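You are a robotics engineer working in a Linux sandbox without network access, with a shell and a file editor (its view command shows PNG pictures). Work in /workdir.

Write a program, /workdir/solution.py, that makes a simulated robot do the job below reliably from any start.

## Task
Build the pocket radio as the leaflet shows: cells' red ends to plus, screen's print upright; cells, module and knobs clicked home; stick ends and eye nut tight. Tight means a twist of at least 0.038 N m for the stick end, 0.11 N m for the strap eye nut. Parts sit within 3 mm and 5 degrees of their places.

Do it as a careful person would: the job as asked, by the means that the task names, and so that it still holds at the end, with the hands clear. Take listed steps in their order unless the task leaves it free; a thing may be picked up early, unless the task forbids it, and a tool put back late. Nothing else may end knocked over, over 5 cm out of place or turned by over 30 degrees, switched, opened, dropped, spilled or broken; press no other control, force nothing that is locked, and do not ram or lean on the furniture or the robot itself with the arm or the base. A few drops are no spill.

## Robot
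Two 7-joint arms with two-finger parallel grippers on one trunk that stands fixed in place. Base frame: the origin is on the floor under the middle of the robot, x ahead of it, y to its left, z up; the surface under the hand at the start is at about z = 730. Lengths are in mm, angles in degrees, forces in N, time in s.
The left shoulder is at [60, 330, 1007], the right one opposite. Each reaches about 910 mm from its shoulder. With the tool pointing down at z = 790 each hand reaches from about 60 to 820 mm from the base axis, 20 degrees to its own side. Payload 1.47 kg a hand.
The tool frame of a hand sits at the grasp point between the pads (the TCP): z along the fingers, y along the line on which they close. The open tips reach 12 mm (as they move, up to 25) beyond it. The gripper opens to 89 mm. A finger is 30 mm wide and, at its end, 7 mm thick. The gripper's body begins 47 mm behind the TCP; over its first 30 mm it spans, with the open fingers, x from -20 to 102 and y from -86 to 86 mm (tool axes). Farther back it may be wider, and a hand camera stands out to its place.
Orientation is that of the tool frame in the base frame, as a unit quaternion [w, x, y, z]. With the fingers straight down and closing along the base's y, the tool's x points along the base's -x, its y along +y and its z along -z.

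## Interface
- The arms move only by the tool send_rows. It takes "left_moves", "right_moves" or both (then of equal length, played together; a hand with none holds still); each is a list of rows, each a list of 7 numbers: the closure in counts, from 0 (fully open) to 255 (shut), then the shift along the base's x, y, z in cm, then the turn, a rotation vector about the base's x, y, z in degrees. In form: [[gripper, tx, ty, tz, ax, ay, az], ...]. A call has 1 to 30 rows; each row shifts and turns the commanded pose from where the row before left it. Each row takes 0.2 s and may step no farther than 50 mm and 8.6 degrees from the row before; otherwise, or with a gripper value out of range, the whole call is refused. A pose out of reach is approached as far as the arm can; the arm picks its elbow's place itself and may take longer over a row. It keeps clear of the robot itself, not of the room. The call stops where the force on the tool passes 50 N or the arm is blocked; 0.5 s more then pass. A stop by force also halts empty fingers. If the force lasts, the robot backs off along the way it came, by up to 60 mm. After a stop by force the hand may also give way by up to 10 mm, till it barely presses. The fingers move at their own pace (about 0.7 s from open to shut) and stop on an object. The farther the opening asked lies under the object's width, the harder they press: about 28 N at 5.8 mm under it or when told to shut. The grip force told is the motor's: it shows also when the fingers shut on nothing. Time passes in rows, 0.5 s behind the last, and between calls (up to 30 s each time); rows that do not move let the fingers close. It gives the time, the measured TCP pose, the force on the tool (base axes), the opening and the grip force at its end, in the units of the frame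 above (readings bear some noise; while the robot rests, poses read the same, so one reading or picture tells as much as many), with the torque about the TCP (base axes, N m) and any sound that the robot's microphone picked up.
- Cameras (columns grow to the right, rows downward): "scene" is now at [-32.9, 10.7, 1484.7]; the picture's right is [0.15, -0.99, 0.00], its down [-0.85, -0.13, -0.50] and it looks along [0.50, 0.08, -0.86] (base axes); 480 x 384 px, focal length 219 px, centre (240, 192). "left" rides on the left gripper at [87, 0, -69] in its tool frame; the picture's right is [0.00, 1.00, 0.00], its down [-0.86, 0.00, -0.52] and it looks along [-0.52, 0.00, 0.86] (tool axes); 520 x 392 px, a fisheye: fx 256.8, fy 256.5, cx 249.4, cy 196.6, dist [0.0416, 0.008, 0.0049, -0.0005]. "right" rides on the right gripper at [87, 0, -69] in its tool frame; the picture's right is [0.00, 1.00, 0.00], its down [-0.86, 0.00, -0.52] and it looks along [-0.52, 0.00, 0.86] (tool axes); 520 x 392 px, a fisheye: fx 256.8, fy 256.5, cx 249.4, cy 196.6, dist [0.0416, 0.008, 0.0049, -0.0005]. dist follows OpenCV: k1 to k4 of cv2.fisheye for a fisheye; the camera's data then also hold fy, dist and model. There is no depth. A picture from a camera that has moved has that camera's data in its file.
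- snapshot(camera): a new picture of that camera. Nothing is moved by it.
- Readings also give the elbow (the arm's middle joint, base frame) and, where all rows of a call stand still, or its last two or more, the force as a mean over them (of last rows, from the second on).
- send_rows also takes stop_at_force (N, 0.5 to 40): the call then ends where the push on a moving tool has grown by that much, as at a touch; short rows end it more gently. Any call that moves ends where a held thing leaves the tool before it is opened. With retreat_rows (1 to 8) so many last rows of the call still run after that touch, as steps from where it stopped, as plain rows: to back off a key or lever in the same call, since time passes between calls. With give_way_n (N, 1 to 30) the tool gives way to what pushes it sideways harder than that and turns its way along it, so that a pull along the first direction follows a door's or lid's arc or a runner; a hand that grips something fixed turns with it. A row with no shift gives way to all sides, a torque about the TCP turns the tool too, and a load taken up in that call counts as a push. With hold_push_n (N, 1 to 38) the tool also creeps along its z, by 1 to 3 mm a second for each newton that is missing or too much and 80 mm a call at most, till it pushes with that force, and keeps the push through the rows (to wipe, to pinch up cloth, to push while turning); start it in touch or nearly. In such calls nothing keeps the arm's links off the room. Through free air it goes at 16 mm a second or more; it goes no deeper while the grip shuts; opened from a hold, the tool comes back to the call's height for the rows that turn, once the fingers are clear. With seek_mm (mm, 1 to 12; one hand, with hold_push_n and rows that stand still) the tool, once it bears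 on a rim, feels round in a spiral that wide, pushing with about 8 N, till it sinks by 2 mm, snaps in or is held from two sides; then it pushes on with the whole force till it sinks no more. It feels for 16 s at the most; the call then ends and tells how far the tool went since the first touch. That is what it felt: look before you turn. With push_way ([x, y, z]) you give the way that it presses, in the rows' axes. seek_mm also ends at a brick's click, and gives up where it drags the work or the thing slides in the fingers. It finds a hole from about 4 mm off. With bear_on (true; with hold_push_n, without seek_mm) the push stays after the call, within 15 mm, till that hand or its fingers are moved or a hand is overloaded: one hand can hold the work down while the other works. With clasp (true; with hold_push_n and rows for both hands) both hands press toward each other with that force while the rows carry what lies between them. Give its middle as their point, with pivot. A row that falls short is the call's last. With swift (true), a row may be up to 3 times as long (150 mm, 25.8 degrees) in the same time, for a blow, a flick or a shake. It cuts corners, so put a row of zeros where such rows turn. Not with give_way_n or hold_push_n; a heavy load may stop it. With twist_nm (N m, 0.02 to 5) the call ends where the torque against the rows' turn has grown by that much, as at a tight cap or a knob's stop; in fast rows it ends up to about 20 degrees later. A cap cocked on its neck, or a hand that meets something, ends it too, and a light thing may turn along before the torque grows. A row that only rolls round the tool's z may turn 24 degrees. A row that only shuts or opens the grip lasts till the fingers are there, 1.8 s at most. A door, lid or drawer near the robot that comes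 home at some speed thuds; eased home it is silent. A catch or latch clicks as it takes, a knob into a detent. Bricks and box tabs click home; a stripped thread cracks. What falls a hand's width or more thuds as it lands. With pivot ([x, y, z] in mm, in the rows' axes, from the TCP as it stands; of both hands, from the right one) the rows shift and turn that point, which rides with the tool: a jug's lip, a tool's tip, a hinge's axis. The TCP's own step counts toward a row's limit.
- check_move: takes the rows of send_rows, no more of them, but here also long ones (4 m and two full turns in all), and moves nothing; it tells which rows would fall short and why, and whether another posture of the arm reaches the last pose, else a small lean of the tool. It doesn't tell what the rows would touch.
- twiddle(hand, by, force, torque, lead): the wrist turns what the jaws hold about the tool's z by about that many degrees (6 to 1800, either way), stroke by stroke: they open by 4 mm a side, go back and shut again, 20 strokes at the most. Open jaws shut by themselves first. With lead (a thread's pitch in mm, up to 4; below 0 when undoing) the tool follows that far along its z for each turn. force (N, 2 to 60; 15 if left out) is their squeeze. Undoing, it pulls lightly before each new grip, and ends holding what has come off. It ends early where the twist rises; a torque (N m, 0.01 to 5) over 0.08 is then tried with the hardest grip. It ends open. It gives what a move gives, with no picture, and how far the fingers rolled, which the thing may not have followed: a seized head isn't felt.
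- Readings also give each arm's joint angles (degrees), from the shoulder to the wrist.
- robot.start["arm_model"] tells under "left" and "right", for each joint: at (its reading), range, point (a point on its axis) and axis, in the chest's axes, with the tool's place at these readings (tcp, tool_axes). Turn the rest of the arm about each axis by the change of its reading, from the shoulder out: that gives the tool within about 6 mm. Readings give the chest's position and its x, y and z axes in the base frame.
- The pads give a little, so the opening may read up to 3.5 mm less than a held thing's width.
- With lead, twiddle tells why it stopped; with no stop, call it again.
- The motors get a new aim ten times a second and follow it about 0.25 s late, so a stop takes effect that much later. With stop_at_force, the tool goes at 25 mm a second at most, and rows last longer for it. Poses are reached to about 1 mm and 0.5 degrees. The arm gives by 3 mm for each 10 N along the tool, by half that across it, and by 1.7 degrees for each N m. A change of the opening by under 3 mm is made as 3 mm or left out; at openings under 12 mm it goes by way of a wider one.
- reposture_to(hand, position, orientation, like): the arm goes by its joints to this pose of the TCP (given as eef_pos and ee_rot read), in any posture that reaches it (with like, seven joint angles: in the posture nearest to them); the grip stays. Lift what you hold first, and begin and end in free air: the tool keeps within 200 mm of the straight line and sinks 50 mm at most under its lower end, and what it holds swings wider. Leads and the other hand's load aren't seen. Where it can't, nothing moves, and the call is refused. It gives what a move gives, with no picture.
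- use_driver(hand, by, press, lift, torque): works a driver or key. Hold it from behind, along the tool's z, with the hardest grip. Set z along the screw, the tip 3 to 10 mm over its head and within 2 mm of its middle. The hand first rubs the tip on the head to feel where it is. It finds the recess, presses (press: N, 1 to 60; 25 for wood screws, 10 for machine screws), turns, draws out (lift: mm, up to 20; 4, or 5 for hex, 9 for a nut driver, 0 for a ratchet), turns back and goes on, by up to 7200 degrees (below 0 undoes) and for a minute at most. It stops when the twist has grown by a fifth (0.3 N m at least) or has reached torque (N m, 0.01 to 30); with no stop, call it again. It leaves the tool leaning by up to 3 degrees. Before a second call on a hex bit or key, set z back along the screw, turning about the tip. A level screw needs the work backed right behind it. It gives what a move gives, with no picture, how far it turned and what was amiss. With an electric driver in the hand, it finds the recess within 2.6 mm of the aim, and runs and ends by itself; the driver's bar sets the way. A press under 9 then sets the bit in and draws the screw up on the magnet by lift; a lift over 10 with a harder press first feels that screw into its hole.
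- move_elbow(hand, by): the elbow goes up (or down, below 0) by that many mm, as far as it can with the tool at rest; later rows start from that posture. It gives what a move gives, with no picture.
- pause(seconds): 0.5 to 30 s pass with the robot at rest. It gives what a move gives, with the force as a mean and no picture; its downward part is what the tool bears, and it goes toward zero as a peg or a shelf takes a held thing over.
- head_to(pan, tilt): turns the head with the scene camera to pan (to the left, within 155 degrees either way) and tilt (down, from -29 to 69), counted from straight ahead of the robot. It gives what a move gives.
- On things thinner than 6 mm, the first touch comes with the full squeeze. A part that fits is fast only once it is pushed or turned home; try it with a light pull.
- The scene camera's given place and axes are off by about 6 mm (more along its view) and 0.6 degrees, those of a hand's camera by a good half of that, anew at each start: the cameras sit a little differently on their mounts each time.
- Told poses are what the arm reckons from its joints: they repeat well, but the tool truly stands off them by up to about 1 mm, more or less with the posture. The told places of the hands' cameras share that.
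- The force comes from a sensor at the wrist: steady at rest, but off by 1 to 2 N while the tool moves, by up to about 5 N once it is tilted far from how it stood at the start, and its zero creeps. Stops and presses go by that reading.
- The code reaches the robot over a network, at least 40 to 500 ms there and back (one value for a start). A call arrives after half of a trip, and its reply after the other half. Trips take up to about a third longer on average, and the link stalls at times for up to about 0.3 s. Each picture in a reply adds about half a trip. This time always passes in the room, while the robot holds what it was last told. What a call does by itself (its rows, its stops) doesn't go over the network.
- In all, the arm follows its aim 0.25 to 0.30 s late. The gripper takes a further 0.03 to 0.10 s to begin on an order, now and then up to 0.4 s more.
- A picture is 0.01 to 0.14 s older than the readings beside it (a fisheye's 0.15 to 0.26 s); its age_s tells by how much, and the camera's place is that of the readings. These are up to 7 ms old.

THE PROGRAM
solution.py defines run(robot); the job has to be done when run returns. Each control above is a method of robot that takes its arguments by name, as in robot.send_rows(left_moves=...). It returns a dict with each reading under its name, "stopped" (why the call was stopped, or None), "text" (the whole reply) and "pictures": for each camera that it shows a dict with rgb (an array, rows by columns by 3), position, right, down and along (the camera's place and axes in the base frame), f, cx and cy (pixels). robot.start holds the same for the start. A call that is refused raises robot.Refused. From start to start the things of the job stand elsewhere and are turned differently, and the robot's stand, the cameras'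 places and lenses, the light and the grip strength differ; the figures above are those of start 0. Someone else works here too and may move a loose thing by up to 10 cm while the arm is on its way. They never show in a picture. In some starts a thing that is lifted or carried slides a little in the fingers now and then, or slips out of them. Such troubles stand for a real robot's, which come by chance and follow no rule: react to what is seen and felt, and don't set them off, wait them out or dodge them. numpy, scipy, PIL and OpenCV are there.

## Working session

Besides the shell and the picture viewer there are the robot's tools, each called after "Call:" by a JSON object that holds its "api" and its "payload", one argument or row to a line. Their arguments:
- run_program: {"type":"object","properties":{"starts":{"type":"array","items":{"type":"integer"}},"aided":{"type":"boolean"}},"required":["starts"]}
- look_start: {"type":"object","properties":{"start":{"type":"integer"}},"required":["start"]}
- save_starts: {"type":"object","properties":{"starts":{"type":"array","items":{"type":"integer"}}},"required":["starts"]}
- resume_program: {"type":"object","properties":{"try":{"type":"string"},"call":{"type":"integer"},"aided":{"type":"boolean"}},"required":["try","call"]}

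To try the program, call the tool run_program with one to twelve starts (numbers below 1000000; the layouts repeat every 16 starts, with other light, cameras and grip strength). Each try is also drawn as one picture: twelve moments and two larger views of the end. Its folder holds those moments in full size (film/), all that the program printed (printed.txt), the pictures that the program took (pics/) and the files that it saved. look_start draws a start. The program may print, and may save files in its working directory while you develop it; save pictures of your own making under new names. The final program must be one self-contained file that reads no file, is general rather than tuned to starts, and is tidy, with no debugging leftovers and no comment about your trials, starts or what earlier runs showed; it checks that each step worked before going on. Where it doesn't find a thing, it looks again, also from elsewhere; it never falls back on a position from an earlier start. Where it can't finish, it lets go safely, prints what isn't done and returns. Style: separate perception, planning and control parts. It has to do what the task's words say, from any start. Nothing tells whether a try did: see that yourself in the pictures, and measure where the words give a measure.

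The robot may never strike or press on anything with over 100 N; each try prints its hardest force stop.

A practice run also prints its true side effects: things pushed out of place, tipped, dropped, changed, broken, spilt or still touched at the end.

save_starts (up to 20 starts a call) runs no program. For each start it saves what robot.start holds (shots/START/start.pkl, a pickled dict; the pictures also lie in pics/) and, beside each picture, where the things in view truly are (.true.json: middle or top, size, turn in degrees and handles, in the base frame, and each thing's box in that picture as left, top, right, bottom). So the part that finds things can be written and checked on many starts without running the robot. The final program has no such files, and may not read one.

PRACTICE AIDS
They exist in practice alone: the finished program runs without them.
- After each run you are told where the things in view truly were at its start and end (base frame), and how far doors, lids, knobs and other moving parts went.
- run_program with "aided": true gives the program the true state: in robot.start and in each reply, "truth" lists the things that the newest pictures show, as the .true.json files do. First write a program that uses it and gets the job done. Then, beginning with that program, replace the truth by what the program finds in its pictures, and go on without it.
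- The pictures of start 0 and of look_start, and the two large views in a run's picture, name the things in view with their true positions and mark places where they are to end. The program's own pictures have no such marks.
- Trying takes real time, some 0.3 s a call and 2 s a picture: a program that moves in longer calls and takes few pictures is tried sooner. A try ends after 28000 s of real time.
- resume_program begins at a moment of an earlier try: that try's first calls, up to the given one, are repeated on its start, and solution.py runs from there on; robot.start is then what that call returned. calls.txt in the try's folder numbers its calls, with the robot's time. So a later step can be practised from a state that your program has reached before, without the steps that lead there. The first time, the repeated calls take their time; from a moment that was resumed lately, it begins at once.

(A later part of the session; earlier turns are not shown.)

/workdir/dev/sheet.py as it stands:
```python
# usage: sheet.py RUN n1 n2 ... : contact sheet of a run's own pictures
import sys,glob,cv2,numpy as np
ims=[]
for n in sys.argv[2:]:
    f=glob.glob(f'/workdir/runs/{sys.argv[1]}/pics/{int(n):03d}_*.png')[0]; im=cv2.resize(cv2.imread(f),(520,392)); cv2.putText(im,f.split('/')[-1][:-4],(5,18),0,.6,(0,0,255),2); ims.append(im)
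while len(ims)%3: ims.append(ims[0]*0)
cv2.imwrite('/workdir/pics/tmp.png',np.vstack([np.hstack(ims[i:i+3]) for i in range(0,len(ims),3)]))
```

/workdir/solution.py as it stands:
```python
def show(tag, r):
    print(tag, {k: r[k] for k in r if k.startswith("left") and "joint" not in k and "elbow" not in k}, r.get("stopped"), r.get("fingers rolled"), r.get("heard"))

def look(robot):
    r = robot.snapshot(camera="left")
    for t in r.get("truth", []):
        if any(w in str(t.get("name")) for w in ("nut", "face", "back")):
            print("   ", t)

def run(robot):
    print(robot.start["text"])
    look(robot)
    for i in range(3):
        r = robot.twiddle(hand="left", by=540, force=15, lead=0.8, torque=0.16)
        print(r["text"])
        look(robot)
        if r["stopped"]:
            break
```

View /workdir/pics/tmp.png

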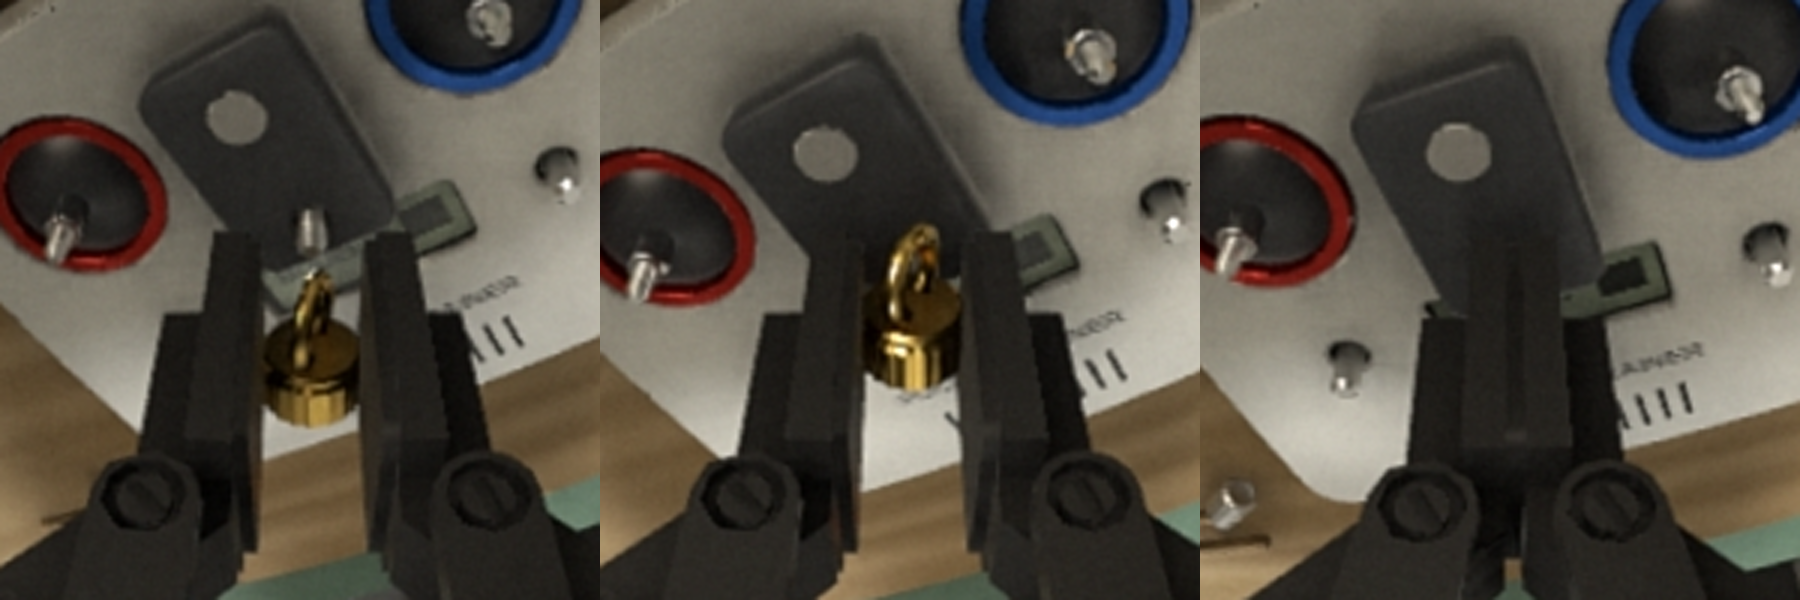

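```bash
cd /workdir && cp /tmp/solution_025.py solution.py && ls runs/025_start78/pics | grep png | tr '\n' ' ' | fold -w 200 | tail -8; sed -n 300,346p runs/025_start78/calls.txt | tr '\n' ';'; echo; ls runs/025_start81/pics | grep png | tr '\n' ' ' | fold -w 200 | tail -8; sed -n 330,378p runs/025_start81/calls.txt | tr '\n' ';'; cat dev/replay.py
```

```text
000_left.png 000_right.png 000_scene.png 008_scene.png 013_right.png 015_right.png 017_right.png 020_right.png 022_right.png 026_right.png 029_right.png 032_right.png 035_right.png 041_left.png 044_le
ft.png 046_left.png 048_left.png 051_left.png 055_left.png 058_left.png 061_left.png 064_left.png 069_left.png 071_left.png 077_left.png 089_left.png 104_left.png 106_left.png 111_left.png 113_left.pn
g 119_left.png 130_left.png 147_left.png 149_left.png 156_right.png 158_right.png 164_right.png 172_right.png 188_right.png 190_right.png 195_right.png 197_right.png 203_right.png 213_right.png 224_ri
ght.png 227_right.png 231_right.png 233_right.png 237_right.png 255_right.png 257_right.png 263_right.png 272_right.png 287_right.png 290_right.png 294_right.png 296_right.png 301_right.png 311_right.
png 326_right.png 328_right.png 334_left.png 336_left.png 342_left.png 348_left.png 362_left.png 364_left.png 368_left.png 370_left.png 376_left.png 383_left.png 396_right.png 398_right.png 403_right.
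png 421_right.png 423_right.png 428_right.png 434_right.png 457_right.png 459_right.png 463_right.png 465_right.png 470_right.png 481_right.png 496_right.png 498_right.png 502_right.png 504_right.png 
510_right.png 519_right.png 538_right.png 540_right.png 547_left.png 549_left.png 553_left.png 557_left.png 562_left.png 580_left.png 582_left.png 587_left.png 593_left.png 615_left.png 617_left.png 6
21_left.png 623_left.png 627_left.png 632_left.png 652_right.png 654_right.png 659_right.png 669_right.png 688_right.png 690_right.png 300 469.0 s reposture_to;301 470.4 s send_rows;302 471.6 s send_rows;303 471.6 s snapshot;304 474.0 s send_rows;305 475.0 s send_rows;306 476.7 s send_rows;307 478.5 s send_rows;308 481.9 s send_rows;309 482.0 s snapshot;310 483.1 s send_rows;311 484.6 s send_rows;312 485.9 s send_rows;313 487.5 s send_rows;314 488.9 s send_rows;315 490.2 s send_rows;316 491.2 s send_rows;317 492.4 s send_rows;318 493.6 s send_rows;319 499.8 s reposture_to;320 500.8 s send_rows;321 502.1 s send_rows;322 502.1 s snapshot;323 503.8 s send_rows;324 503.9 s snapshot;325 505.1 s send_rows;326 507.4 s reposture_to;327 508.6 s send_rows;328 508.6 s snapshot;329 510.3 s send_rows;330 510.4 s snapshot;331 513.5 s send_rows;332 518.5 s reposture_to;333 519.9 s send_rows;334 521.1 s send_rows;335 521.1 s snapshot;336 522.3 s send_rows;337 525.7 s send_rows;338 526.7 s send_rows;339 527.9 s send_rows;340 529.7 s send_rows;341 534.9 s send_rows;342 534.9 s snapshot;343 536.1 s send_rows;344 537.3 s send_rows;345 541.9 s send_rows;346 561.6 s twiddle;
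ft.png 049_left.png 052_left.png 054_left.png 058_left.png 061_left.png 065_left.png 068_left.png 073_left.png 076_left.png 080_left.png 087_left.png 089_left.png 094_left.png 096_left.png 102_left.pn
g 110_left.png 127_left.png 129_left.png 134_left.png 136_left.png 142_left.png 153_left.png 170_left.png 172_left.png 177_left.png 179_left.png 183_left.png 193_left.png 208_left.png 210_left.png 217
_right.png 219_right.png 224_right.png 234_right.png 250_right.png 252_right.png 256_right.png 258_right.png 264_right.png 274_right.png 285_right.png 288_right.png 292_right.png 294_right.png 299_rig
ht.png 306_right.png 321_right.png 323_right.png 329_left.png 331_left.png 337_left.png 346_left.png 364_left.png 366_left.png 371_left.png 373_left.png 378_left.png 396_left.png 398_left.png 403_left
.png 414_left.png 429_left.png 431_left.png 436_left.png 453_left.png 455_left.png 460_left.png 478_left.png 480_left.png 486_left.png 495_left.png 521_left.png 523_left.png 527_left.png 529_left.png 
534_left.png 544_left.png 559_left.png 561_left.png 567_right.png 569_right.png 574_right.png 584_right.png 597_right.png 599_right.png 603_right.png 605_right.png 609_right.png 614_right.png 619_righ
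t.png 636_right.png 638_right.png 644_right.png 649_right.png 671_right.png 673_right.png 677_right.png 680_right.png 684_right.png 688_right.png 695_left.png 709_left.png 711_left.png 715_left.png 71
9_left.png 725_left.png 741_left.png 743_left.png 748_left.png 758_left.png 778_left.png 780_left.png 330 543.9 s send_rows;331 544.1 s snapshot;332 547.1 s send_rows;333 549.8 s reposture_to;334 551.3 s send_rows;335 552.7 s send_rows;336 552.9 s snapshot;337 554.2 s send_rows;338 557.2 s send_rows;339 558.3 s send_rows;340 559.5 s send_rows;341 560.6 s send_rows;342 561.8 s send_rows;343 562.9 s send_rows;344 564.9 s send_rows;345 567.9 s send_rows;346 570.8 s send_rows;347 571.9 s send_rows;348 573.5 s send_rows;349 574.7 s send_rows;350 578.8 s reposture_to;351 580.2 s send_rows;352 581.7 s send_rows;353 581.9 s snapshot;354 583.9 s send_rows;355 584.1 s snapshot;356 586.8 s send_rows;357 590.7 s reposture_to;358 592.2 s send_rows;359 593.6 s send_rows;360 593.8 s snapshot;361 595.1 s send_rows;362 598.7 s send_rows;363 599.8 s send_rows;364 601.0 s send_rows;365 602.2 s send_rows;366 603.3 s send_rows;367 604.9 s send_rows;368 606.8 s send_rows;369 610.0 s send_rows;370 610.2 s snapshot;371 611.6 s send_rows;372 612.7 s send_rows;373 613.9 s send_rows;374 615.0 s send_rows;375 616.6 s send_rows;376 617.8 s send_rows;377 637.7 s twiddle;378 638.8 s send_rows;# views of a final-build run, recalibrated from its own pictures
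import sys; sys.path.insert(0,'/workdir/dev')
from ds import *
import json,functools
def raw(f,mount=CAMERA_IN_TOOL,off=0,opening=88.8):
    d=json.load(open(f[:-4]+'.json')); d['rgb']=cv2.imread(f)[...,::-1]
    cam=np.eye(4); cam[:3]=np.transpose([d[k] for k in("right","down","along","position")])
    return View(d,(cam@inverse(CAMERA_IN_TOOL))[:3,3]+off,opening,mount)
def files(run,side='*'): return [f for f in sorted(glob.glob(f'/workdir/runs/{run}/pics/*_{side}.png'),key=lambda f:int(f.split('/')[-1].split('_')[0])) if '/000_' not in f and 'scene' not in f]
@functools.lru_cache(None)
def setup(run):
    c=f'/workdir/runs/{run}/cal.pkl'
    if os.path.exists(c): return load(c)
    f=sorted(glob.glob(f'/workdir/runs/{run}/pics/*_scene.png'))[1]; d=json.load(open(f[:-4]+'.json')); d['rgb']=cv2.imread(f)[...,::-1]
    site=find_shell(View(d),shift(500,0,BOARD_Z),(300,350))[0]; out={}
    for side in('right','left'):
        V=[raw(f) for f in files(run,side)[:5]]; sh=find_shell(V[0],site,(60,60))[0]; m,p,n=calibrate(V,sh)
        if side=='right': site=p
        out[side]=m,(site-p)[:3,3]
    pickle.dump((site,out),open(c,'wb')); return site,out
def pic(run,n,opening=88.8):
    f=glob.glob(f'/workdir/runs/{run}/pics/{n:03d}_*.png')[0]; site,c=setup(run); side=f.split('_')[-1][:-4]
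    v=raw(f,*c[side],opening); v.balance(site); v.hand=side; v.n=n; return v
def numbers(run): return [int(f.split('/')[-1].split('_')[0]) for f in files(run)]
```

```bash
cd /workdir && sed -n 1656,1800p solution.py; sed -n 2003,2041p solution.py
```

```text
    def start(self):
        """Finds the back shell, fits both hands' cameras on it and takes stock of the parts."""
        for hand in self.hands.values():
            hand.open(WIDEST)
            hand.park()
        self.hand = None
        self.set_site(self.spot_shell())
        views = []
        for hand in self.hands.values():
            self.use(hand.arm)
            shell = self.fit_camera()
            if views:
                hand.offset += (self.world.site - shell)[:3, 3]
            else:
                self.set_site(shell)
            views += self.overview(hand.arm)
        self.world.search(views, apply(self.world.site, WORK_AREA[0]), WORK_AREA[1])
        return True

    def spot_shell(self):
        for pan, tilt in ((0, 58), (15, 50), (-15, 50), (0, 66), (0, 40)):
            self.robot.head_to(pan=pan, tilt=tilt)
            view = View(self.robot.snapshot(camera="scene")["pictures"]["scene"])
            shell, score = find_shell(view, shift(500, 0, BOARD_Z), (300, 350))
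            if score > 0.45:
                return shell
        raise Trouble("the back shell wasn't found")

    def fit_camera(self):
        """Fits the working hand's camera on the back shell's floor marks, and returns the shell's pose."""
        hand, shell = self.hand, self.world.site
        for height, twist in ((914, 30), (940, 45), (900, 15)):
            hand.travel(self.planner.look_pose(hand.arm, shell[:3, 3], height, twist))
            views = [hand.view()]
            shell, score = find_shell(views[0], shell, (60, 60))
            if score > 0.45:
                hand.move(self.planner.look_pose(hand.arm, shell[:3, 3], height - 70, twist))
                views.append(hand.view())
                for _ in range(3):
                    hand.roll(95 * hand.arm.sign)
                    views.append(hand.view())
                mount, fitted, marks = calibrate(views, shell)
                if marks >= 12:
                    hand.mount = mount
                    return fitted
        raise Trouble(f"the {hand.side} hand's camera couldn't make out the back shell")

    def overview(self, arm):
        self.use(arm)
        self.hand.open(WIDEST)
        views = []
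        for pose in self.planner.survey_poses(arm):
            self.hand.travel(pose)
            views.append(self.view())
        return views

    def look_at(self, thing):
        """Two close views of a part, from different sides."""
        hand, height = self.hand, max(838, 780 + thing.shape.radius, thing.middle[2] + 65)
        hand.travel(self.planner.look_pose(hand.arm, thing.middle, height, 20 + 0.6 * self.planner.jitter()))
        hand.open(WIDEST)
        views = [self.view()]
        hand.roll(80 * hand.arm.sign)
        return views + [self.view()]

    # ----- Finding the next part

    def known(self):
        return [thing for thing in self.world.loose if thing.kind is self.step.kind]

    def choice(self):
        """The known part that serves the step best. One that was dropped or lies on the radio goes first."""
        def rank(thing):
            plan = self.planner.sketch(thing, self.step)
            cost = plan.cost - 500 * plan.builds - 300 * thing.score if plan else 1e4 - thing.score
            return not self.is_caught(thing), thing.score > 0, self.world.is_free(thing.middle, self.world.radio), cost

        things = self.known()
        return min(things, key=rank) if len(things) > 1 else things[0]

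    def is_missing(self):
        """Whether a part has to be searched for: none is known, or one got lost and might be in the way."""
        return not self.known() or self.world.strayed and self.world.lacking(self.step.kind) > 0

    def search_everywhere(self):
        world = self.world
        arms = sorted(self.planner.arms, key=lambda arm: arm is not self.planner.active)
        views = [view for arm in arms for view in self.overview(arm)]
        for ghosts in (world.ghosts, []):
            if self.is_missing():
                world.ghosts = ghosts
                world.search(views, apply(world.site, WORK_AREA[0]), WORK_AREA[1])
        if self.is_missing():
            world.lenience = min(world.lenience + 0.04, 0.16)
            raise Trouble("the part wasn't found")

    def locate(self):
        """A part for the step, freshly seen from close by."""
        world, kind = self.world, self.step.kind
        if self.is_missing():
            self.search_everywhere()
        suspect = self.choice()
        for _ in range(2):
            self.use(self.planner.looker(suspect, self.step))
            views, before = self.look_at(suspect), list(world.loose)
            if world.strayed and near(suspect.middle, world.radio[:1], 30):
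                world.track(views, [suspect])
            world.review(views, suspect)
            found = [thing for thing in world.loose if thing.kind is kind and thing not in before]
            if not found:
                world.ghosts.append(suspect)
                raise Trouble("the part isn't where it was expected")
            thing = min(found, key=lambda thing: norm(thing.middle - suspect.middle))
            if norm(thing.middle - suspect.middle) < 40:
                break
            suspect = thing
        world.allow_for(thing)
        if kind.bore or kind.ribbed:
            world.loose.remove(thing)
            try:
                thing = self.right_way_up(thing, views)
            finally:
                world.loose.append(thing)
        return thing

    def right_way_up(self, thing, views):
        """Of the poses that share the part's outline, the one that its ribs or its bore bear out."""
        options, marks = lookalikes(thing), []
        for option in options:
            mark = max(filter(None, (marking(option, view) for view in views)), default=None)
            if abs(telling_face(option)[2, 2]) < 0.6 and (mark or 0) < 2:
                pose = self.planner.face_look_pose(self.hand.arm, option)
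                if pose is not None:
                    self.hand.travel(pose)
                    view = self.view()
                    closer = marking(settle(option, [*views, view], self.world.radio + self.world.loose), view)
                    mark = max(filter(None, (mark, closer)), default=None)
            marks.append(1.0 if mark is None else mark)
            if marks[-1] > 2:
                break
        return options[int(np.argmax(marks))]

    # ----- Handling a part

    def approach(self, plan):
            self.lift()
            self.set_down(plan.end)
            self.world.strayed = False
            return False
        self.put_in()
        return True

    def persist(self, name, action, tries):
        """Repeats an action until it tells that it is done; after a trouble it is tried a little differently."""
        for _ in range(tries):
            try:
                if action():
                    return
            except (Trouble, ValueError, cv2.error) as trouble:
                print(f"{name}: {trouble}.")
                if self.hand:
                    self.planner.chance = min(self.planner.chance + 30, 150)
                    self.clear_hand()
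        raise Trouble(f"{tries} tries for the {name} weren't enough")

    def build(self, step):
        self.step, self.planner.chance, self.planner.failed = step, 0.0, []
        self.world.expect(step.kind)
        self.persist(step.name, self.advance, 20)


def run(robot):
    builder, remaining = Builder(robot), list(STEPS)
    try:
        builder.persist("first look", builder.start, 3)
        while remaining:
            builder.build(remaining[0])
            remaining.pop(0)
        print("The radio is built.")
    except Trouble as trouble:
        print(f"Stopped, as {trouble}. Not done: {', '.join(step.name for step in remaining)}.")
    if builder.hand:
        with contextlib.suppress(Trouble):
            builder.hand.park()
```

```bash
cd /workdir && python3 dev/sheet.py 025_start78 362 364 368 370 376 383; cp pics/tmp.png pics/n78.png; python3 dev/sheet.py 025_start81 371 373 378 396 398 403; cp pics/tmp.png pics/n81.png; grep -n "^class \|^def " solution.py | tr '\n' ' ' | fold -w 220
```

```text
24:def shift(x=0.0, y=0.0, z=0.0): 30:def turn(axis, angle=1.0): 37:def inverse(pose): 41:def apply(pose, points): 45:def placed(pose, position): 52:def nudged(pose, step, about=None): 58:def turn_between(start, end): 63
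:def swing(start, end): 69:def norm(vectors): 73:def unit(vectors): 77:def heading(vector): 81:def wrapped(angle, period=360.0): 102:def disc(diameter, x=0.0, y=0.0): 107:def oblong(length, width, x=0.0, y=0.0, corner=0.
0): 114:def spaced(length, spacing): 120:class Prism: 174:class Shape: 211:class Thing: 255:def finger_reach(opening): 260:def finger_prisms(opening): 272:def hand_shape(opening): 317:def gimbal_shape(colour): 339:class 
Kind: 366:def gimbal_kind(name, colour): 392:class Step: 430:class View: 513:def sample(image, pixels): 518:def peak(response): 530:def find_shell(view, guess, half): 545:def mark_template(bars, half, scale): 552:def mat
ch_mark(view, shell, mark, reach, scale=3): 562:def see_marks(view, shell, reach): 575:def calibrate(views, shell): 599:def edge_tensor(rgb): 608:def edge_strength(tensor, pixels, normals): 616:def in_sight(view, points,
 blockers=()): 626:def outline_in(view, thing, blockers=()): 641:def edge_offsets(view, pixels, normals, reach): 653:def refine(thing, views, frame, spread, blockers=(), reaches=(4, 3, 2, 1.5)): 682:def slides_in(view, t
hing, shifts): 686:def skin_in(view, thing, blockers=()): 694:def colour_samples(thing, views, blockers=(), shifts=np.zeros((1, 3))): 705:def agreement(thing, views, blockers=(), shifts=np.zeros((1, 3)), slack=0.0): 720:
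def on_bench(site, points, margin=0.0): 725:def near(place, things, reach): 729:def candidates(kind, views, site, centre, half, lift=0.0): 751:def ground_under(points, supports): 755:def restings(shape, orientation, plac
e, supports): 773:def best_guess(thing, poses, views, blockers, slack, lifts=(0,)): 784:def examine(kind, views, place, supports, blockers, rough): 804:def is_round(thing): 808:def is_level(thing): 812:def levelled(thing
): 819:def settle(thing, views, blockers, slack=1.0): 831:def fit_in_hand(thing, view): 840:def clutter(thing, views): 853:def trueness(thing, views, blockers): 859:def kind_by_colour(thing, views, blockers): 866:def exp
osure(thing, views, blockers): 872:def overlaps(thing, others): 877:def best_views(views, place, blockers): 884:class World: 1037:def telling_face(thing): 1042:def marking(thing, view): 1057:def lookalikes(thing): 1075:d
ef hand_at(tool, opening): 1079:def line(start, end, step=40.0): 1086:def raised(tool, height=CRUISE_Z): 1090:class Arm: 1168:def stands(thing): 1172:def fingertips_at(pose, width): 1177:def building_grasps(thing): 1184:
def level_directions(thing): 1193:def tipping_grasps(thing): 1214:def closed_on(thing, tips): 1226:def grasps_from_above(thing, yaws, leans): 1237:def carrying_grasps(thing): 1244:def awkward_grasps(thing): 1249:def skew
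ed_grasps(thing): 1257:def grasp_cost(thing, tool, width): 1265:class Plan: 1283:class Planner: 1461:def seated(thing, seat): 1469:def misfit(thing, seat): 1479:class Trouble(Exception): 1483:def closure_for(opening): 14
87:class Hand: 1630:class Builder: 2029:def run(robot): 
```

View /workdir/pics/n78.png

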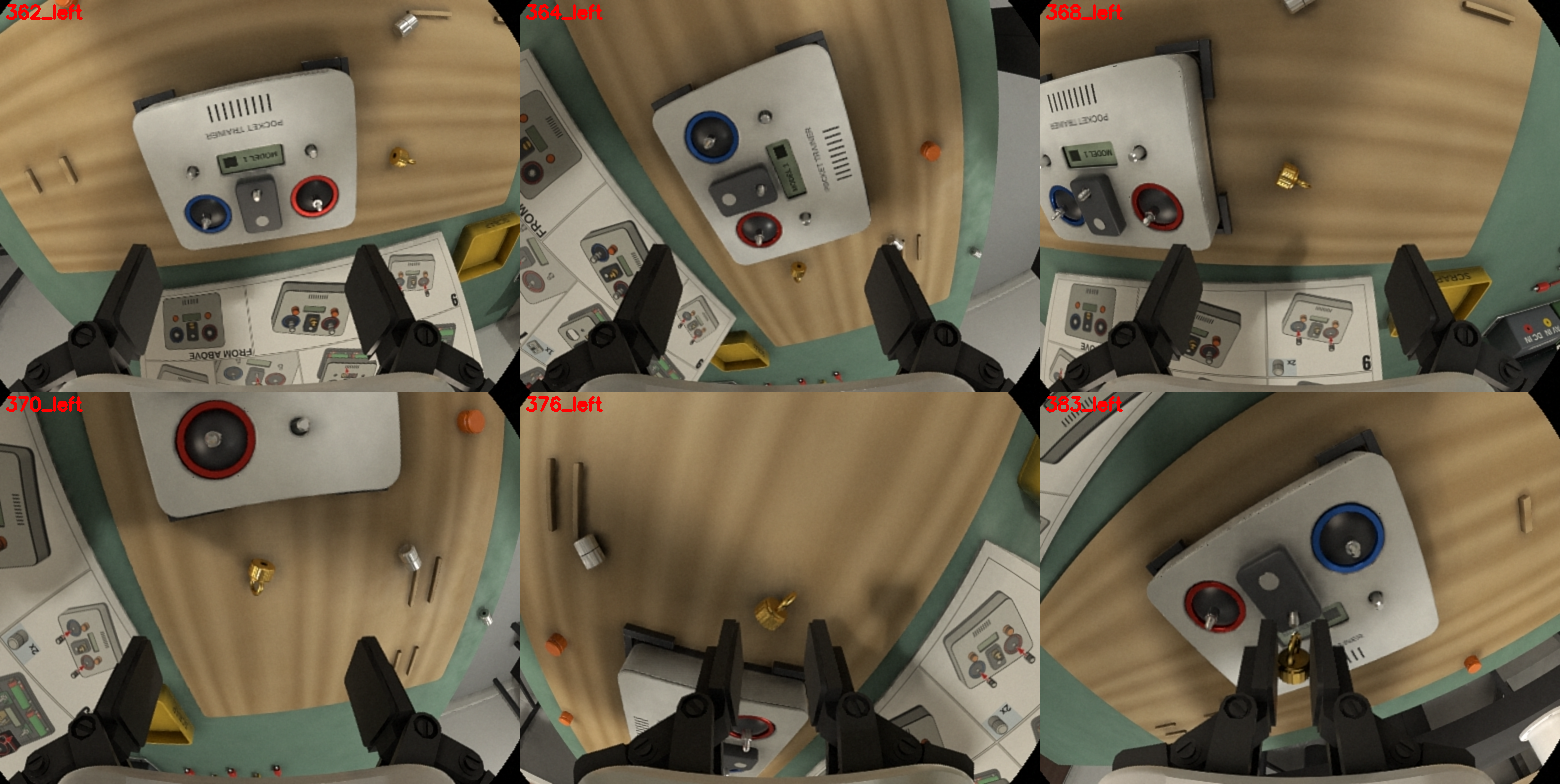

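View /workdir/pics/n81.png

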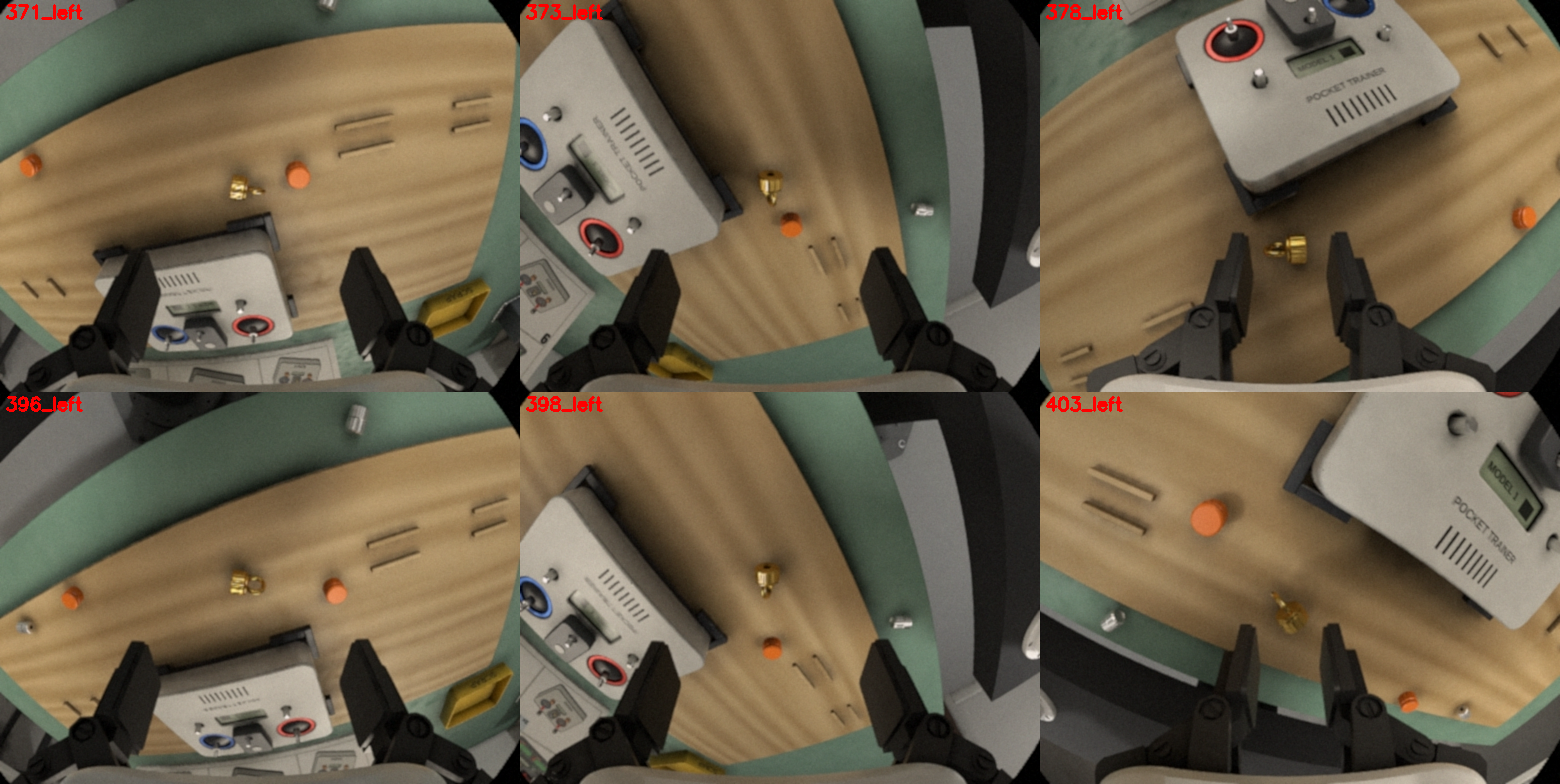

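```bash
cd /workdir && sed -n 596,1072p solution.py
```

```text
    return *unpack(x), int((norm(misses(x)) < 0.6).sum())


def edge_tensor(rgb):
    """Per pixel, how strongly the colour changes in each direction, apart from the local brightness."""
    mixed = rgb @ np.float32([[0.33, 1.1, 0.0], [0.34, -1.1, 1.0], [0.33, 0.0, -1.0]])
    mixed = cv2.GaussianBlur(mixed, (0, 0), 0.6)
    level = cv2.GaussianBlur(mixed[..., 0], (0, 0), 7)[..., None] + 25
    gx, gy = (cv2.Sobel(mixed, cv2.CV_32F, *order, ksize=3, scale=1 / 8) / level for order in ((1, 0), (0, 1)))
    return np.dstack([(gx * gx).sum(2), (gx * gy).sum(2), (gy * gy).sum(2)])


def edge_strength(tensor, pixels, normals):
    """The strength of edges that run square to the normals; pixels is (points, samples, 2)."""
    xx, xy, yy = np.moveaxis(sample(tensor, pixels), -1, 0)
    nx, ny = normals.astype(np.float32).T[..., None]
    across = xx * nx * nx + 2 * xy * nx * ny + yy * ny * ny
    return np.sqrt(np.maximum(2 * across - xx - yy, 0))


def in_sight(view, points, blockers=()):
    """Which points lie in the picture and are not hidden by the gripper or the blockers."""
    pixels = view.project(points)
    height, width = view.rgb.shape[:2]
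    seen = ((pixels > 4) & (pixels < (width - 5, height - 5))).all(1) & (norm(pixels - view.centre) < 290)
    for thing in [*blockers, view.gripper]:
        seen[seen] = ~thing.hides(points[seen], view.camera[:3, 3])
    return seen


def outline_in(view, thing, blockers=()):
    """The thing's visible edge points, with their pixels, their normals in the picture and their weights."""
    point, tangent, first, second = np.moveaxis(thing.shape.edges, 1, 0)
    sight = unit(apply(thing.back, view.camera[:3, 3]) - point)
    facing = np.sort([(sight * first).sum(1), (sight * second).sum(1)], 0)
    rim = (facing[0] <= 0) & (facing[1] > 0)
    crease = (facing[0] > 0) & ((first * second).sum(1) < 0.5)
    chosen = np.flatnonzero(rim | crease)
    chosen = chosen[in_sight(view, apply(thing.pose, point[chosen]), [thing, *blockers])]
    points = apply(thing.pose, point[chosen])
    pixels = view.project(points)
    along = view.project(apply(thing.pose, point[chosen] + tangent[chosen])) - pixels
    return points, pixels, unit(along) @ [[0, 1], [-1, 0]], norm(along) * np.where(rim[chosen], 1.0, 0.5)


def edge_offsets(view, pixels, normals, reach):
    """How far along each normal the likeliest edge lies, and how clear it is, from 0 to 1."""
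    steps = np.arange(-reach - 0.5, reach + 0.6, 0.5)
    profile = edge_strength(view.tensor(), pixels[:, None] + steps[:, None] * normals[:, None], normals)
    before, here, after = profile[:, :-2], profile[:, 1:-1], profile[:, 2:]
    merit = np.sqrt(here) * np.exp(-(steps[1:-1] / reach) ** 2) * (here > before) * (here >= after)
    best = np.arange(len(pixels)), merit.argmax(1)
    bend = np.minimum(before - 2 * here + after, -1e-9)[best]
    offsets = steps[1:-1][best[1]] + 0.25 * np.clip((before - after)[best] / bend, -1, 1)
    return offsets, np.tanh(here[best] / 0.06) ** 2 * (merit[best] > 0)


def refine(thing, views, frame, spread, blockers=(), reaches=(4, 3, 2, 1.5)):
    """The thing, moved until its edges lie on those of the views, with its score.

    The spread tells how far its pose may be off, in shifts and turns along the frame's axes.
    """
    axes = np.kron(np.eye(2), frame[:3, :3])
    about, start, step = frame[:3, 3], thing.pose, np.zeros(6)
    for reach in reaches:
        slopes, offsets, weights = [np.zeros((0, 6))], [], []
        for view in views:
            points, pixels, normals, weight = outline_in(view, thing, blockers)
            if len(points):
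                offset, clarity = edge_offsets(view, pixels, normals, reach)
                pull = np.transpose([((view.project(points + 0.1 * axis) - pixels) * normals).sum(1) * 10
                                     for axis in (X, Y, Z)])
                slopes.append(np.c_[pull, np.radians(np.cross(points - about, pull))] @ axes)
                offsets += [*offset]
                weights += [*(weight * clarity)]
        slopes, offsets, change = np.vstack(slopes), np.array(offsets), np.zeros(6)
        for _ in range(4):
            trust = weights / (1 + ((offsets - slopes @ change) / (0.35 * reach)) ** 2)
            change = np.linalg.solve((slopes.T * trust) @ slopes + np.diag(np.power(spread, -2.0)),
                                     (slopes.T * trust) @ offsets - step * np.power(spread, -2.0))
        step += change
        thing = thing.at(nudged(start, axes @ step, about))
    thing.score = agreement(thing, views, blockers)[0]
    return thing


def slides_in(view, thing, shifts):
    return view.project(thing.middle + shifts) - view.project(thing.middle)


def skin_in(view, thing, blockers=()):
    """The pixels of the thing's visible spots, and the colours that they ought to have."""
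    skin, outward = apply(thing.pose, thing.shape.skin[:, 0]), thing.shape.skin[:, 1] @ thing.pose[:3, :3].T
    chosen = np.flatnonzero((unit(view.camera[:3, 3] - skin) * outward).sum(1) > 0.25)
    chosen = chosen[in_sight(view, skin[chosen], [thing, *blockers])]
    return view.project(skin[chosen]), thing.shape.colours[chosen]


def colour_samples(thing, views, blockers=(), shifts=np.zeros((1, 3))):
    """For each of the thing's colours, how much its visible spots look like it at each shift of the pose."""
    samples = {}
    for view in views:
        pixels, colours = skin_in(view, thing, blockers)
        for name in set(colours):
            slid = pixels[colours == name, None] + slides_in(view, thing, shifts)
            samples.setdefault(name, []).append(sample(view.colour(name), slid))
    return {name: np.vstack(parts) for name, parts in samples.items()}


def agreement(thing, views, blockers=(), shifts=np.zeros((1, 3)), slack=0.0):
    """How well the views bear out the thing's edges and colours at each shift of its pose, from 0 to 1."""
    edges, most = np.zeros(len(shifts)), 5.0
    for view in views:
        _, pixels, normals, weights = outline_in(view, thing, blockers)
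        if len(pixels):
            tensor = view.tensor(round(0.5 * slack * view.scale_at(thing.middle)))
            strengths = edge_strength(tensor, pixels[:, None] + slides_in(view, thing, shifts), normals)
            edges, most = edges + weights @ np.tanh(strengths / 0.06), most + weights.sum()
    colours = list(colour_samples(thing, views, blockers, shifts).values())
    if not colours:
        return np.zeros(len(shifts))
    return 0.6 * edges / most + 0.4 * np.average([c.mean(0) for c in colours], 0, [len(c) ** 0.5 for c in colours])


def on_bench(site, points, margin=0.0):
    centre, half = WORK_AREA
    return (np.abs(apply(inverse(site), points) - centre)[..., :2] < np.add(half, margin)).all(-1)


def near(place, things, reach):
    return [thing for thing in things if norm((thing.middle - place)[:2]) < reach + thing.shape.radius]


def candidates(kind, views, site, centre, half, lift=0.0):
    """The places within a window where the kind's colours gather in a blob of its size, each with its strength."""
    frame = placed(site, (*centre[:2], BOARD_Z + lift + np.ptp(kind.shape.corners[:, 2]) / 2))
    half = np.add(half, 2 * kind.blob) // 2 * 2
    cells = np.stack(np.meshgrid(*(np.arange(-h, h + 1, 8.0) for h in half), [0.0], indexing="ij"), -1)
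    points = apply(frame, cells.reshape(-1, 3))
    totals, cover = 0.0, 0.02
    for view in views:
        weight = in_sight(view, points) * on_bench(site, points, 8) * unit(view.camera[:3, 3] - points)[:, 2] ** 4
        maps = np.dstack([view.flattened(frame, half, 0.5, view.colour(name)) for name in kind.colours])
        weight = cv2.resize(weight.reshape(cells.shape[:2]), maps.shape[1::-1])[..., None]
        totals, cover = totals + weight * maps, cover + weight
    main, *beside = np.moveaxis(totals / cover, -1, 0)
    inner, outer = (cv2.GaussianBlur(main, (0, 0), kind.blob * factor) for factor in (0.35, 0.9))
    response = inner - outer
    for layer in beside:
        response *= np.tanh(cv2.GaussianBlur(layer, (0, 0), 0.6 * kind.blob) / 0.05)
    tops = np.argwhere((response >= cv2.dilate(response, np.ones((kind.blob | 1,) * 2))) & (response > 0.015))
    return [(apply(frame, (*top * 2 - half, 0)), response[tuple(top)]) for top in tops
            if (np.abs(top * 2 - half) <= half - 2 * kind.blob + 2).all()]


def ground_under(points, supports):
    return np.max([thing.top(points) for thing in supports], 0)


def restings(shape, orientation, place, supports):
    """The poses in which the shape could lie about this place: level, or leaning where the ground steps."""
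    pose = shift(*place[:2]) @ orientation @ shift(*-shape.middle)
    points = apply(pose, shape.edges[:, 0])
    points = points[points[:, 2] < points[:, 2].min() + 6]
    slopes = np.mgrid[-0.45:0.46:0.05, -0.45:0.46:0.05].reshape(2, -1).T
    found = {}
    nearby = np.vstack([points + 6 * offset for offset in (0 * X, X, -X, Y, -Y)])
    for heights in ground_under(nearby, supports).reshape(5, -1):
        choice = slopes if np.ptp(heights) > 0.1 else np.zeros((1, 2))
        lifts = ((heights - points[:, 2]) - choice @ (points - place)[:, :2].T).max(1)
        best = np.argmin(lifts + 0.5 * norm(choice))
        lean = swing(Z, np.r_[-choice[best], 1])
        key = (*np.round(lean / 8), round(lifts[best] / 4))
        found.setdefault(key, nudged(pose, np.r_[0, 0, lifts[best], lean], np.r_[place[:2], 0]))
    return list(found.values())


def best_guess(thing, poses, views, blockers, slack, lifts=(0,)):
    """The thing at each of the poses, shifted to where it roughly fits the views; the best first."""
    steps = np.arange(-5, 6) * max(slack * 0.7, 1.6)
    shifts = np.array(list(itertools.product(steps, steps, lifts)))
    guesses = []
    for pose in poses:
        scores = agreement(thing.at(pose), views, blockers, shifts, slack)
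        guesses.append(Thing(thing.shape, shift(*shifts[scores.argmax()]) @ pose, thing.kind, scores.max()))
    return sorted(guesses, key=lambda guess: -guess.score)


def examine(kind, views, place, supports, blockers, rough):
    """The likeliest pose of a part near this place. On rough ground, other heights and leans are tried as well."""
    shape, slack = kind.shape, max(kind.shape.radius / 12, 1.5)
    poses = [pose for rest, period in kind.rests for yaw in range(0, max(period, 1), 10 if shape.radius > 20 else 20)
             for pose in restings(shape, turn(Z, yaw) @ rest, place, supports)]
    thing = Thing(shape, UPRIGHT, kind)
    guesses = best_guess(thing, poses, views, blockers, slack)[:5]
    if shape in (SCREEN, CELL):
        slid = [guess.pose @ shift(y=y * shape.radius) @ turn(Z, yaw)
                for guess in guesses[:4] for y in (-0.64, -0.32, 0, 0.32, 0.64) for yaw in (0, 180)]
        guesses = best_guess(thing, slid, views, blockers, slack)[:5]
    if rough:
        poses = [nudged(guess.pose, np.r_[0, 0, 0, lean, 0], guess.middle)
                 for guess in best_guess(thing, poses, views, blockers, slack, (-14, -7, 0, 7, 14))[:4]
                 for lean in np.r_[[(1, 1)], disc(24)[::3], disc(50)[1::3]]]
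        guesses += best_guess(thing, poses, views, blockers, slack, (-4, 0, 4))[:5]
    fits = [settle(guess, views, blockers, slack) for guess in guesses]
    return settle(max(fits, key=lambda fit: fit.score + 0.015 * is_level(fit)), views, blockers)


def is_round(thing):
    return thing.kind.symmetry == ROUND


def is_level(thing):
    return np.abs(thing.pose[2, :3]).max() > 0.9999


def levelled(thing):
    """The thing as it would lie on level ground: its steepest axis vertical."""
    axes = thing.pose[:3, :3].T
    steepest = axes[np.abs(axes[:, 2]).argmax()]
    return thing.at(nudged(thing.pose, np.r_[0, 0, 0, swing(steepest * np.sign(steepest[2]), Z)], thing.middle))


def settle(thing, views, blockers, slack=1.0):
    """Refines the pose of a lying part. Its height and lean are left alone if it is level or seen only once."""
    scale = max(view.scale_at(thing.middle) for view in views)
    spread = [3, 3, 0.01, 0.01, 0.01, 12] if is_level(thing) or len(views) < 2 else [3, 3, 2, 6, 6, 12]
    reaches = np.geomspace(max(1.5 * slack * scale, 2.5), 1.5, 5).round(1)
    thing = refine(thing, views, shift(*thing.middle), spread, blockers, reaches)
    if thing.shape is CELL:
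        across, along = thing.pose[:3, :2].T
        thing = thing.at(nudged(thing.pose, np.r_[0, 0, 0, swing(across, unit(np.cross(along, Z)))]))
    return thing


def fit_in_hand(thing, view):
    """The pose of a held part. Of a small one, the view tells only how far it has slid down."""
    radius = thing.shape.radius
    spread = (3, 0.3, 2, 0.2, 3, 0.2) if radius > 36 else (0.03, 0.03, 2, 0.03, 3 if radius > 30 else 0.03, 0.03)
    guesses = [thing.at(shift(z=-slide) @ thing.pose) for slide in (0, 3, 6, 9, -3)]
    fits = [refine(guess, [view], view.tool @ shift(z=20), spread, reaches=(8, 5, 3, 2, 1.5)) for guess in guesses]
    return max(fits, key=lambda fit: fit.score - 0.006 * norm(fit.middle - thing.middle))


def clutter(thing, views):
    """From 0 to 1, how far the picture around a part shows the part's own colour, and anything but the ground."""
    values = [np.ones((1, 2))]
    for view in views:
        hull = cv2.convexHull(view.project(thing.points()).astype(np.float32))
        outside = np.ones(view.rgb.shape[:2], np.uint8)
        cv2.fillConvexPoly(outside, np.round(16 * hull).astype(np.int32), 0, cv2.LINE_8, 4)
        distance = cv2.distanceTransform(outside, cv2.DIST_L2, 3)
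        ring = (distance > 1.5) & (distance < 1.5 + 4 * view.scale_at(thing.middle))
        values.append(np.c_[view.colour(thing.kind.colours[0])[ring], 2 / view.ground[ring]])
    return np.vstack(values).mean(0)


def trueness(thing, views, blockers):
    """From 0 to 1, how well a part shows the colours that give its kind away."""
    samples = colour_samples(thing, views, blockers)
    return min((samples[name].mean() for name in thing.kind.colours if name in samples), default=0.0)


def kind_by_colour(thing, views, blockers):
    """The kind of small round part whose colour the thing shows most; by their outlines they are much alike."""
    spots = [(view, skin_in(view, thing, blockers)[0]) for view in views]
    return max((kind for kind in KINDS.values() if kind.symmetry == ROUND), key=lambda kind: sum(
        sample(view.colour(kind.colours[0]), pixels[None]).sum() for view, pixels in spots if len(pixels)))


def exposure(thing, views, blockers):
    """What share of the thing's outline in the views is not hidden by the blockers."""
    plain, whole = (sum(outline_in(view, thing, hiding)[3].sum() for view in views) for hiding in (blockers, []))
    return plain / (whole + 1e-9)


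def overlaps(thing, others):
    """Whether a part would stick in one of the others; the hollow face shell may lie over built-in parts."""
    return thing.gap([other for other in others if thing.shape is not FACE_SHELL or other.kind is None], 0) < -3


def best_views(views, place, blockers):
    """Up to three views that show a place best."""
    around = np.r_[place[None], place + np.c_[disc(10), np.full(12, 4)]]
    merits = [in_sight(view, around, blockers).mean() ** 2 * view.scale_at(place) for view in views]
    return [views[i] for i in np.argsort(merits)[::-1][:3] if merits[i] > 0.15 * max(merits)]


class World:
    """What is known of the workplace: its fixed things, the radio as built so far and the loose parts.

    ghosts: fits that a closer look didn't bear out. wanted: the kind that is searched for most keenly.
    lenience: by how much its score may fall short. strayed: whether it may have come to lie on the radio.
    """

    def __init__(self, site):
        self.site = site
        self.strips, self.jig = Thing(STRIPS, site), Thing(JIG, site)
        self.floor = [Thing(BENCH, site), Thing(BOARD, site), self.strips, self.jig]
        self.surroundings = Thing(SURROUNDINGS, site)
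        self.radio, self.loose, self.ghosts = [Thing(BACK_SHELL, site)], [], []
        self.wanted, self.lenience, self.strayed = None, 0.0, False

    def expect(self, kind):
        """Turns to the next part."""
        self.wanted, self.lenience, self.strayed = kind, 0.0, False
        self.surroundings = Thing(SURROUNDINGS, self.site)

    def seat(self, step):
        return self.radio[0].pose @ shift(*step.seat)

    def track(self, views, blockers=()):
        """Follows the radio, which has some play in its jig, by the outline of its upper shell."""
        shell = next((thing for thing in self.radio if thing.shape is FACE_SHELL), self.radio[0])
        blockers = [self.jig, *blockers, *(thing for thing in self.radio if thing is not shell)]
        if exposure(shell, views, blockers) < 0.5:
            return
        spread = 1, 1, 0.01, 0.01, 0.01, 0.5
        fit = refine(shell, views, shell.pose, spread, blockers)
        if fit.score < 0.7:
            guess = best_guess(shell, [nudged(shell.pose, np.r_[0, 0, 0, yaw * Z]) for yaw in (0, -2, 2, -4, 4)],
                               views, blockers, 2.5)[0]
            pushed = refine(guess, views, guess.pose, spread, blockers)
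            fit = pushed if pushed.score > max(fit.score + 0.15, 0.7) else fit
        if fit.score > 0.55:
            self.radio = [thing.at(fit.pose @ shell.back @ thing.pose) for thing in self.radio]

    def allow_for(self, thing):
        """A part that lies close to where the leaflet may stand shows that it stands farther back."""
        self.surroundings = Thing(SURROUNDINGS, self.site)
        overlap = 15 - thing.gap([self.surroundings], 15)
        self.surroundings = Thing(SURROUNDINGS, self.site @ shift(min(overlap, LEAFLET_PLAY) * self.strayed))

    def on_ground(self, thing, spot):
        """The thing, moved without turning until it rests over the spot."""
        thing = thing.at(shift(*spot - thing.middle) @ thing.pose)
        points = thing.points()
        return thing.at(shift(z=(ground_under(points, self.floor + self.radio) - points[:, 2]).max()) @ thing.pose)

    def dropped(self, thing):
        """The thing as it will lie once it is let go."""
        return self.on_ground(levelled(thing), thing.middle)

    def lacking(self, kind, loose=None):
        """How many parts of the kind are neither built in nor known to lie somewhere."""
        known = self.radio + (self.loose if loose is None else loose)
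        return sum(step.kind is kind for step in STEPS) - sum(thing.kind is kind for thing in known)

    def others(self, thing):
        return self.radio + [other for other in self.loose if other is not thing]

    def review(self, views, suspect):
        """Finds the suspect anew, and the parts around it if they have been moved."""
        hints = [suspect]
        for thing in near(suspect.middle, self.loose, 120):
            blockers = self.others(thing)
            seeing = [view for view in views if in_sight(view, thing.middle[None], blockers)[0]]
            if thing is not suspect and seeing and settle(thing, seeing, blockers).score < thing.kind.sure:
                hints.append(thing)
        self.loose = [thing for thing in self.loose if thing not in hints]
        self.search(views, suspect.middle, (140, 140), hints)

    def search(self, views, centre, half, hints=()):
        """Adds the lacking parts that the views show within a window; the hints are tried first.

        A small part is tried as each of the small kinds, so that the best explanation wins.
        """
        known, fits = self.loose, []
        for kind in KINDS.values():
            count = max(self.lacking(kind, known), int(kind.symmetry == ROUND and self.lacking(kind, []) > 0))
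            wanted = kind is self.wanted
            larger = [thing for thing in self.loose if thing in known or thing.shape.radius > 1.6 * kind.shape.radius]
            places = self.places(kind, views, centre, half, hints, self.radio + larger) if count > 0 else []
            for place in places[:count + (10 if wanted else 3)]:
                fit = self.try_place(kind, views, place, self.radio + larger)
                hinted = fit and any(hint.kind is kind and norm(hint.middle - fit.middle) < 25 for hint in hints)
                if fit and fit.score > kind.sure - wanted * max(self.lenience, 0.07 if hinted else 0):
                    fits.append(fit)
                    count -= int(fit.score > kind.sure + 0.13)
                if count == 0:
                    break
            self.loose = []
            for fit in sorted(known + fits, key=lambda fit: fit.kind.sure - fit.score):
                if self.lacking(fit.kind) > 0 and (fit in known or not overlaps(fit, self.loose)):
                    self.loose.append(fit)

    def is_astray(self, kind):
        return self.strayed and kind is self.wanted

    def barred(self, kind, things):
        """The things on or in which a part of the kind cannot lie."""
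        if self.is_astray(kind):
            return [Thing(SURROUNDINGS, self.site @ shift(LEAFLET_PLAY))]
        return [self.jig, self.surroundings, *things]

    def places(self, kind, views, centre, half, hints, things):
        """Where a part of the kind may lie, the likeliest place first."""
        blobs = candidates(kind, views, self.site, centre, half)
        for lift in (18, 36) if self.is_astray(kind) else ():
            blobs += [blob for blob in candidates(kind, views, self.site, centre, half, lift)
                      if not self.is_free(blob[0], things)]
        places = [hint.middle for hint in hints if hint.kind is kind]
        ghosts, barred = [ghost.middle for ghost in self.ghosts if ghost.kind is kind], self.barred(kind, things)
        for place, _ in sorted(blobs, key=lambda blob: -blob[1]):
            if all(norm((place - other)[:2]) > 9 for other in places + ghosts) and self.is_free(place, barred):
                places.append(place)
        return places

    def try_place(self, kind, views, place, things):
        """The part near a place if it lies free there, sticks in no other thing and is mostly in plain view."""
        blockers = near(place, things, 70 + kind.shape.radius)
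        beneath = near(place, things, 0.5 * kind.shape.radius) if self.is_astray(kind) else []
        height = ground_under(place[None], self.floor + beneath)[0] + 5
        views = best_views(views, np.maximum(place, (-np.inf, -np.inf, height)), blockers)
        if not views:
            return None
        fit = examine(kind, views, place, self.floor + beneath, blockers, bool(beneath))
        on_floor = self.is_free(fit.middle, things)
        fit.score -= self.doubt(fit, views, blockers, on_floor)
        if on_floor and is_round(fit):
            rested = self.on_ground(fit, fit.middle)
            fit = rested if norm(rested.middle - fit.middle) < 2.5 else fit
        barred = self.barred(kind, things)
        free = self.is_free(fit.middle, barred) and not overlaps(fit, self.floor[:2] + barred + things[1:])
        return fit if free and exposure(fit, views, blockers) > 0.5 else None

    def doubt(self, fit, views, blockers, on_floor):
        """What is taken off a fit's score, as the radio, another part or a wooden strip may look like the part."""
        alike, foreign = clutter(fit, views)
        doubt = 0.3 * (alike + foreign) if on_floor else 0.42 + 0.15 * alike - 0.37 * trueness(fit, views, blockers)
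        if is_round(fit) and kind_by_colour(fit, views, blockers) is not fit.kind:
            doubt += 0.2
        if fit.shape is EYE_NUT and self.strips.clearance(fit.middle) < 11:
            doubt += 0.08
        return doubt

    def is_free(self, place, things):
        column = np.array([(*place[:2], z) for z in range(735, 780, 8)])
        return on_bench(self.site, place) and all(thing.clearance(column).min() > 1 for thing in things)


def telling_face(thing):
    """The frame of the face that tells which way up a part is, with z pointing out of it."""
    return thing.pose @ (shift(z=thing.shape.corners[:, 2].max()) if thing.kind.ribbed else turn(X, 180))


def marking(thing, view):
    """How clearly the telling face shows its ribs or its bore, 1 being borderline; None if it isn't in view."""
    face, size = telling_face(thing), thing.shape.corners.max(0)[:2]
    if unit(view.camera[:3, 3] - face[:3, 3]) @ face[:3, 2] < 0.4 or not in_sight(view, face[None, :3, 3])[0]:
        return None
    if thing.kind.ribbed:
        profile = np.log(view.flattened(face, size - 2.5, 3).mean(2) + 10).mean(0, keepdims=True)
        return (profile - cv2.GaussianBlur(profile, (0, 0), 5))[:, 3:-3].std() / 0.02
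    patch = cv2.GaussianBlur(view.flattened(face, size + 2, 3, view.tints)[..., 2], (0, 0), 1.0)
    ring = np.round(3 * disc(thing.kind.bore / 2 + size[0])).astype(int)
    dip = np.min([np.roll(patch, step, (0, 1)) for step in ring], 0, initial=-0.1) - patch
    middle = len(patch) // 2
    return dip[middle - 5:middle + 6, middle - 5:middle + 6].max() / 0.23


def lookalikes(thing):
    """The poses of a part that have the same outline as this one."""
    middle = thing.shape.middle
    angles = (0, 90, 180, 270) if thing.kind.ribbed else (0, 180)
    return [thing.at(thing.pose @ shift(*middle) @ turn(X, angle) @ shift(*-middle)) for angle in angles]


# ======================================================================================
# Planning
# ======================================================================================

CRUISE_Z = 858.0
TRANSIT_Z = 890.0
TIP_LEAN = -10.0
STAND_LEAN = 69.0
THINKING_TIME = 16.0
```

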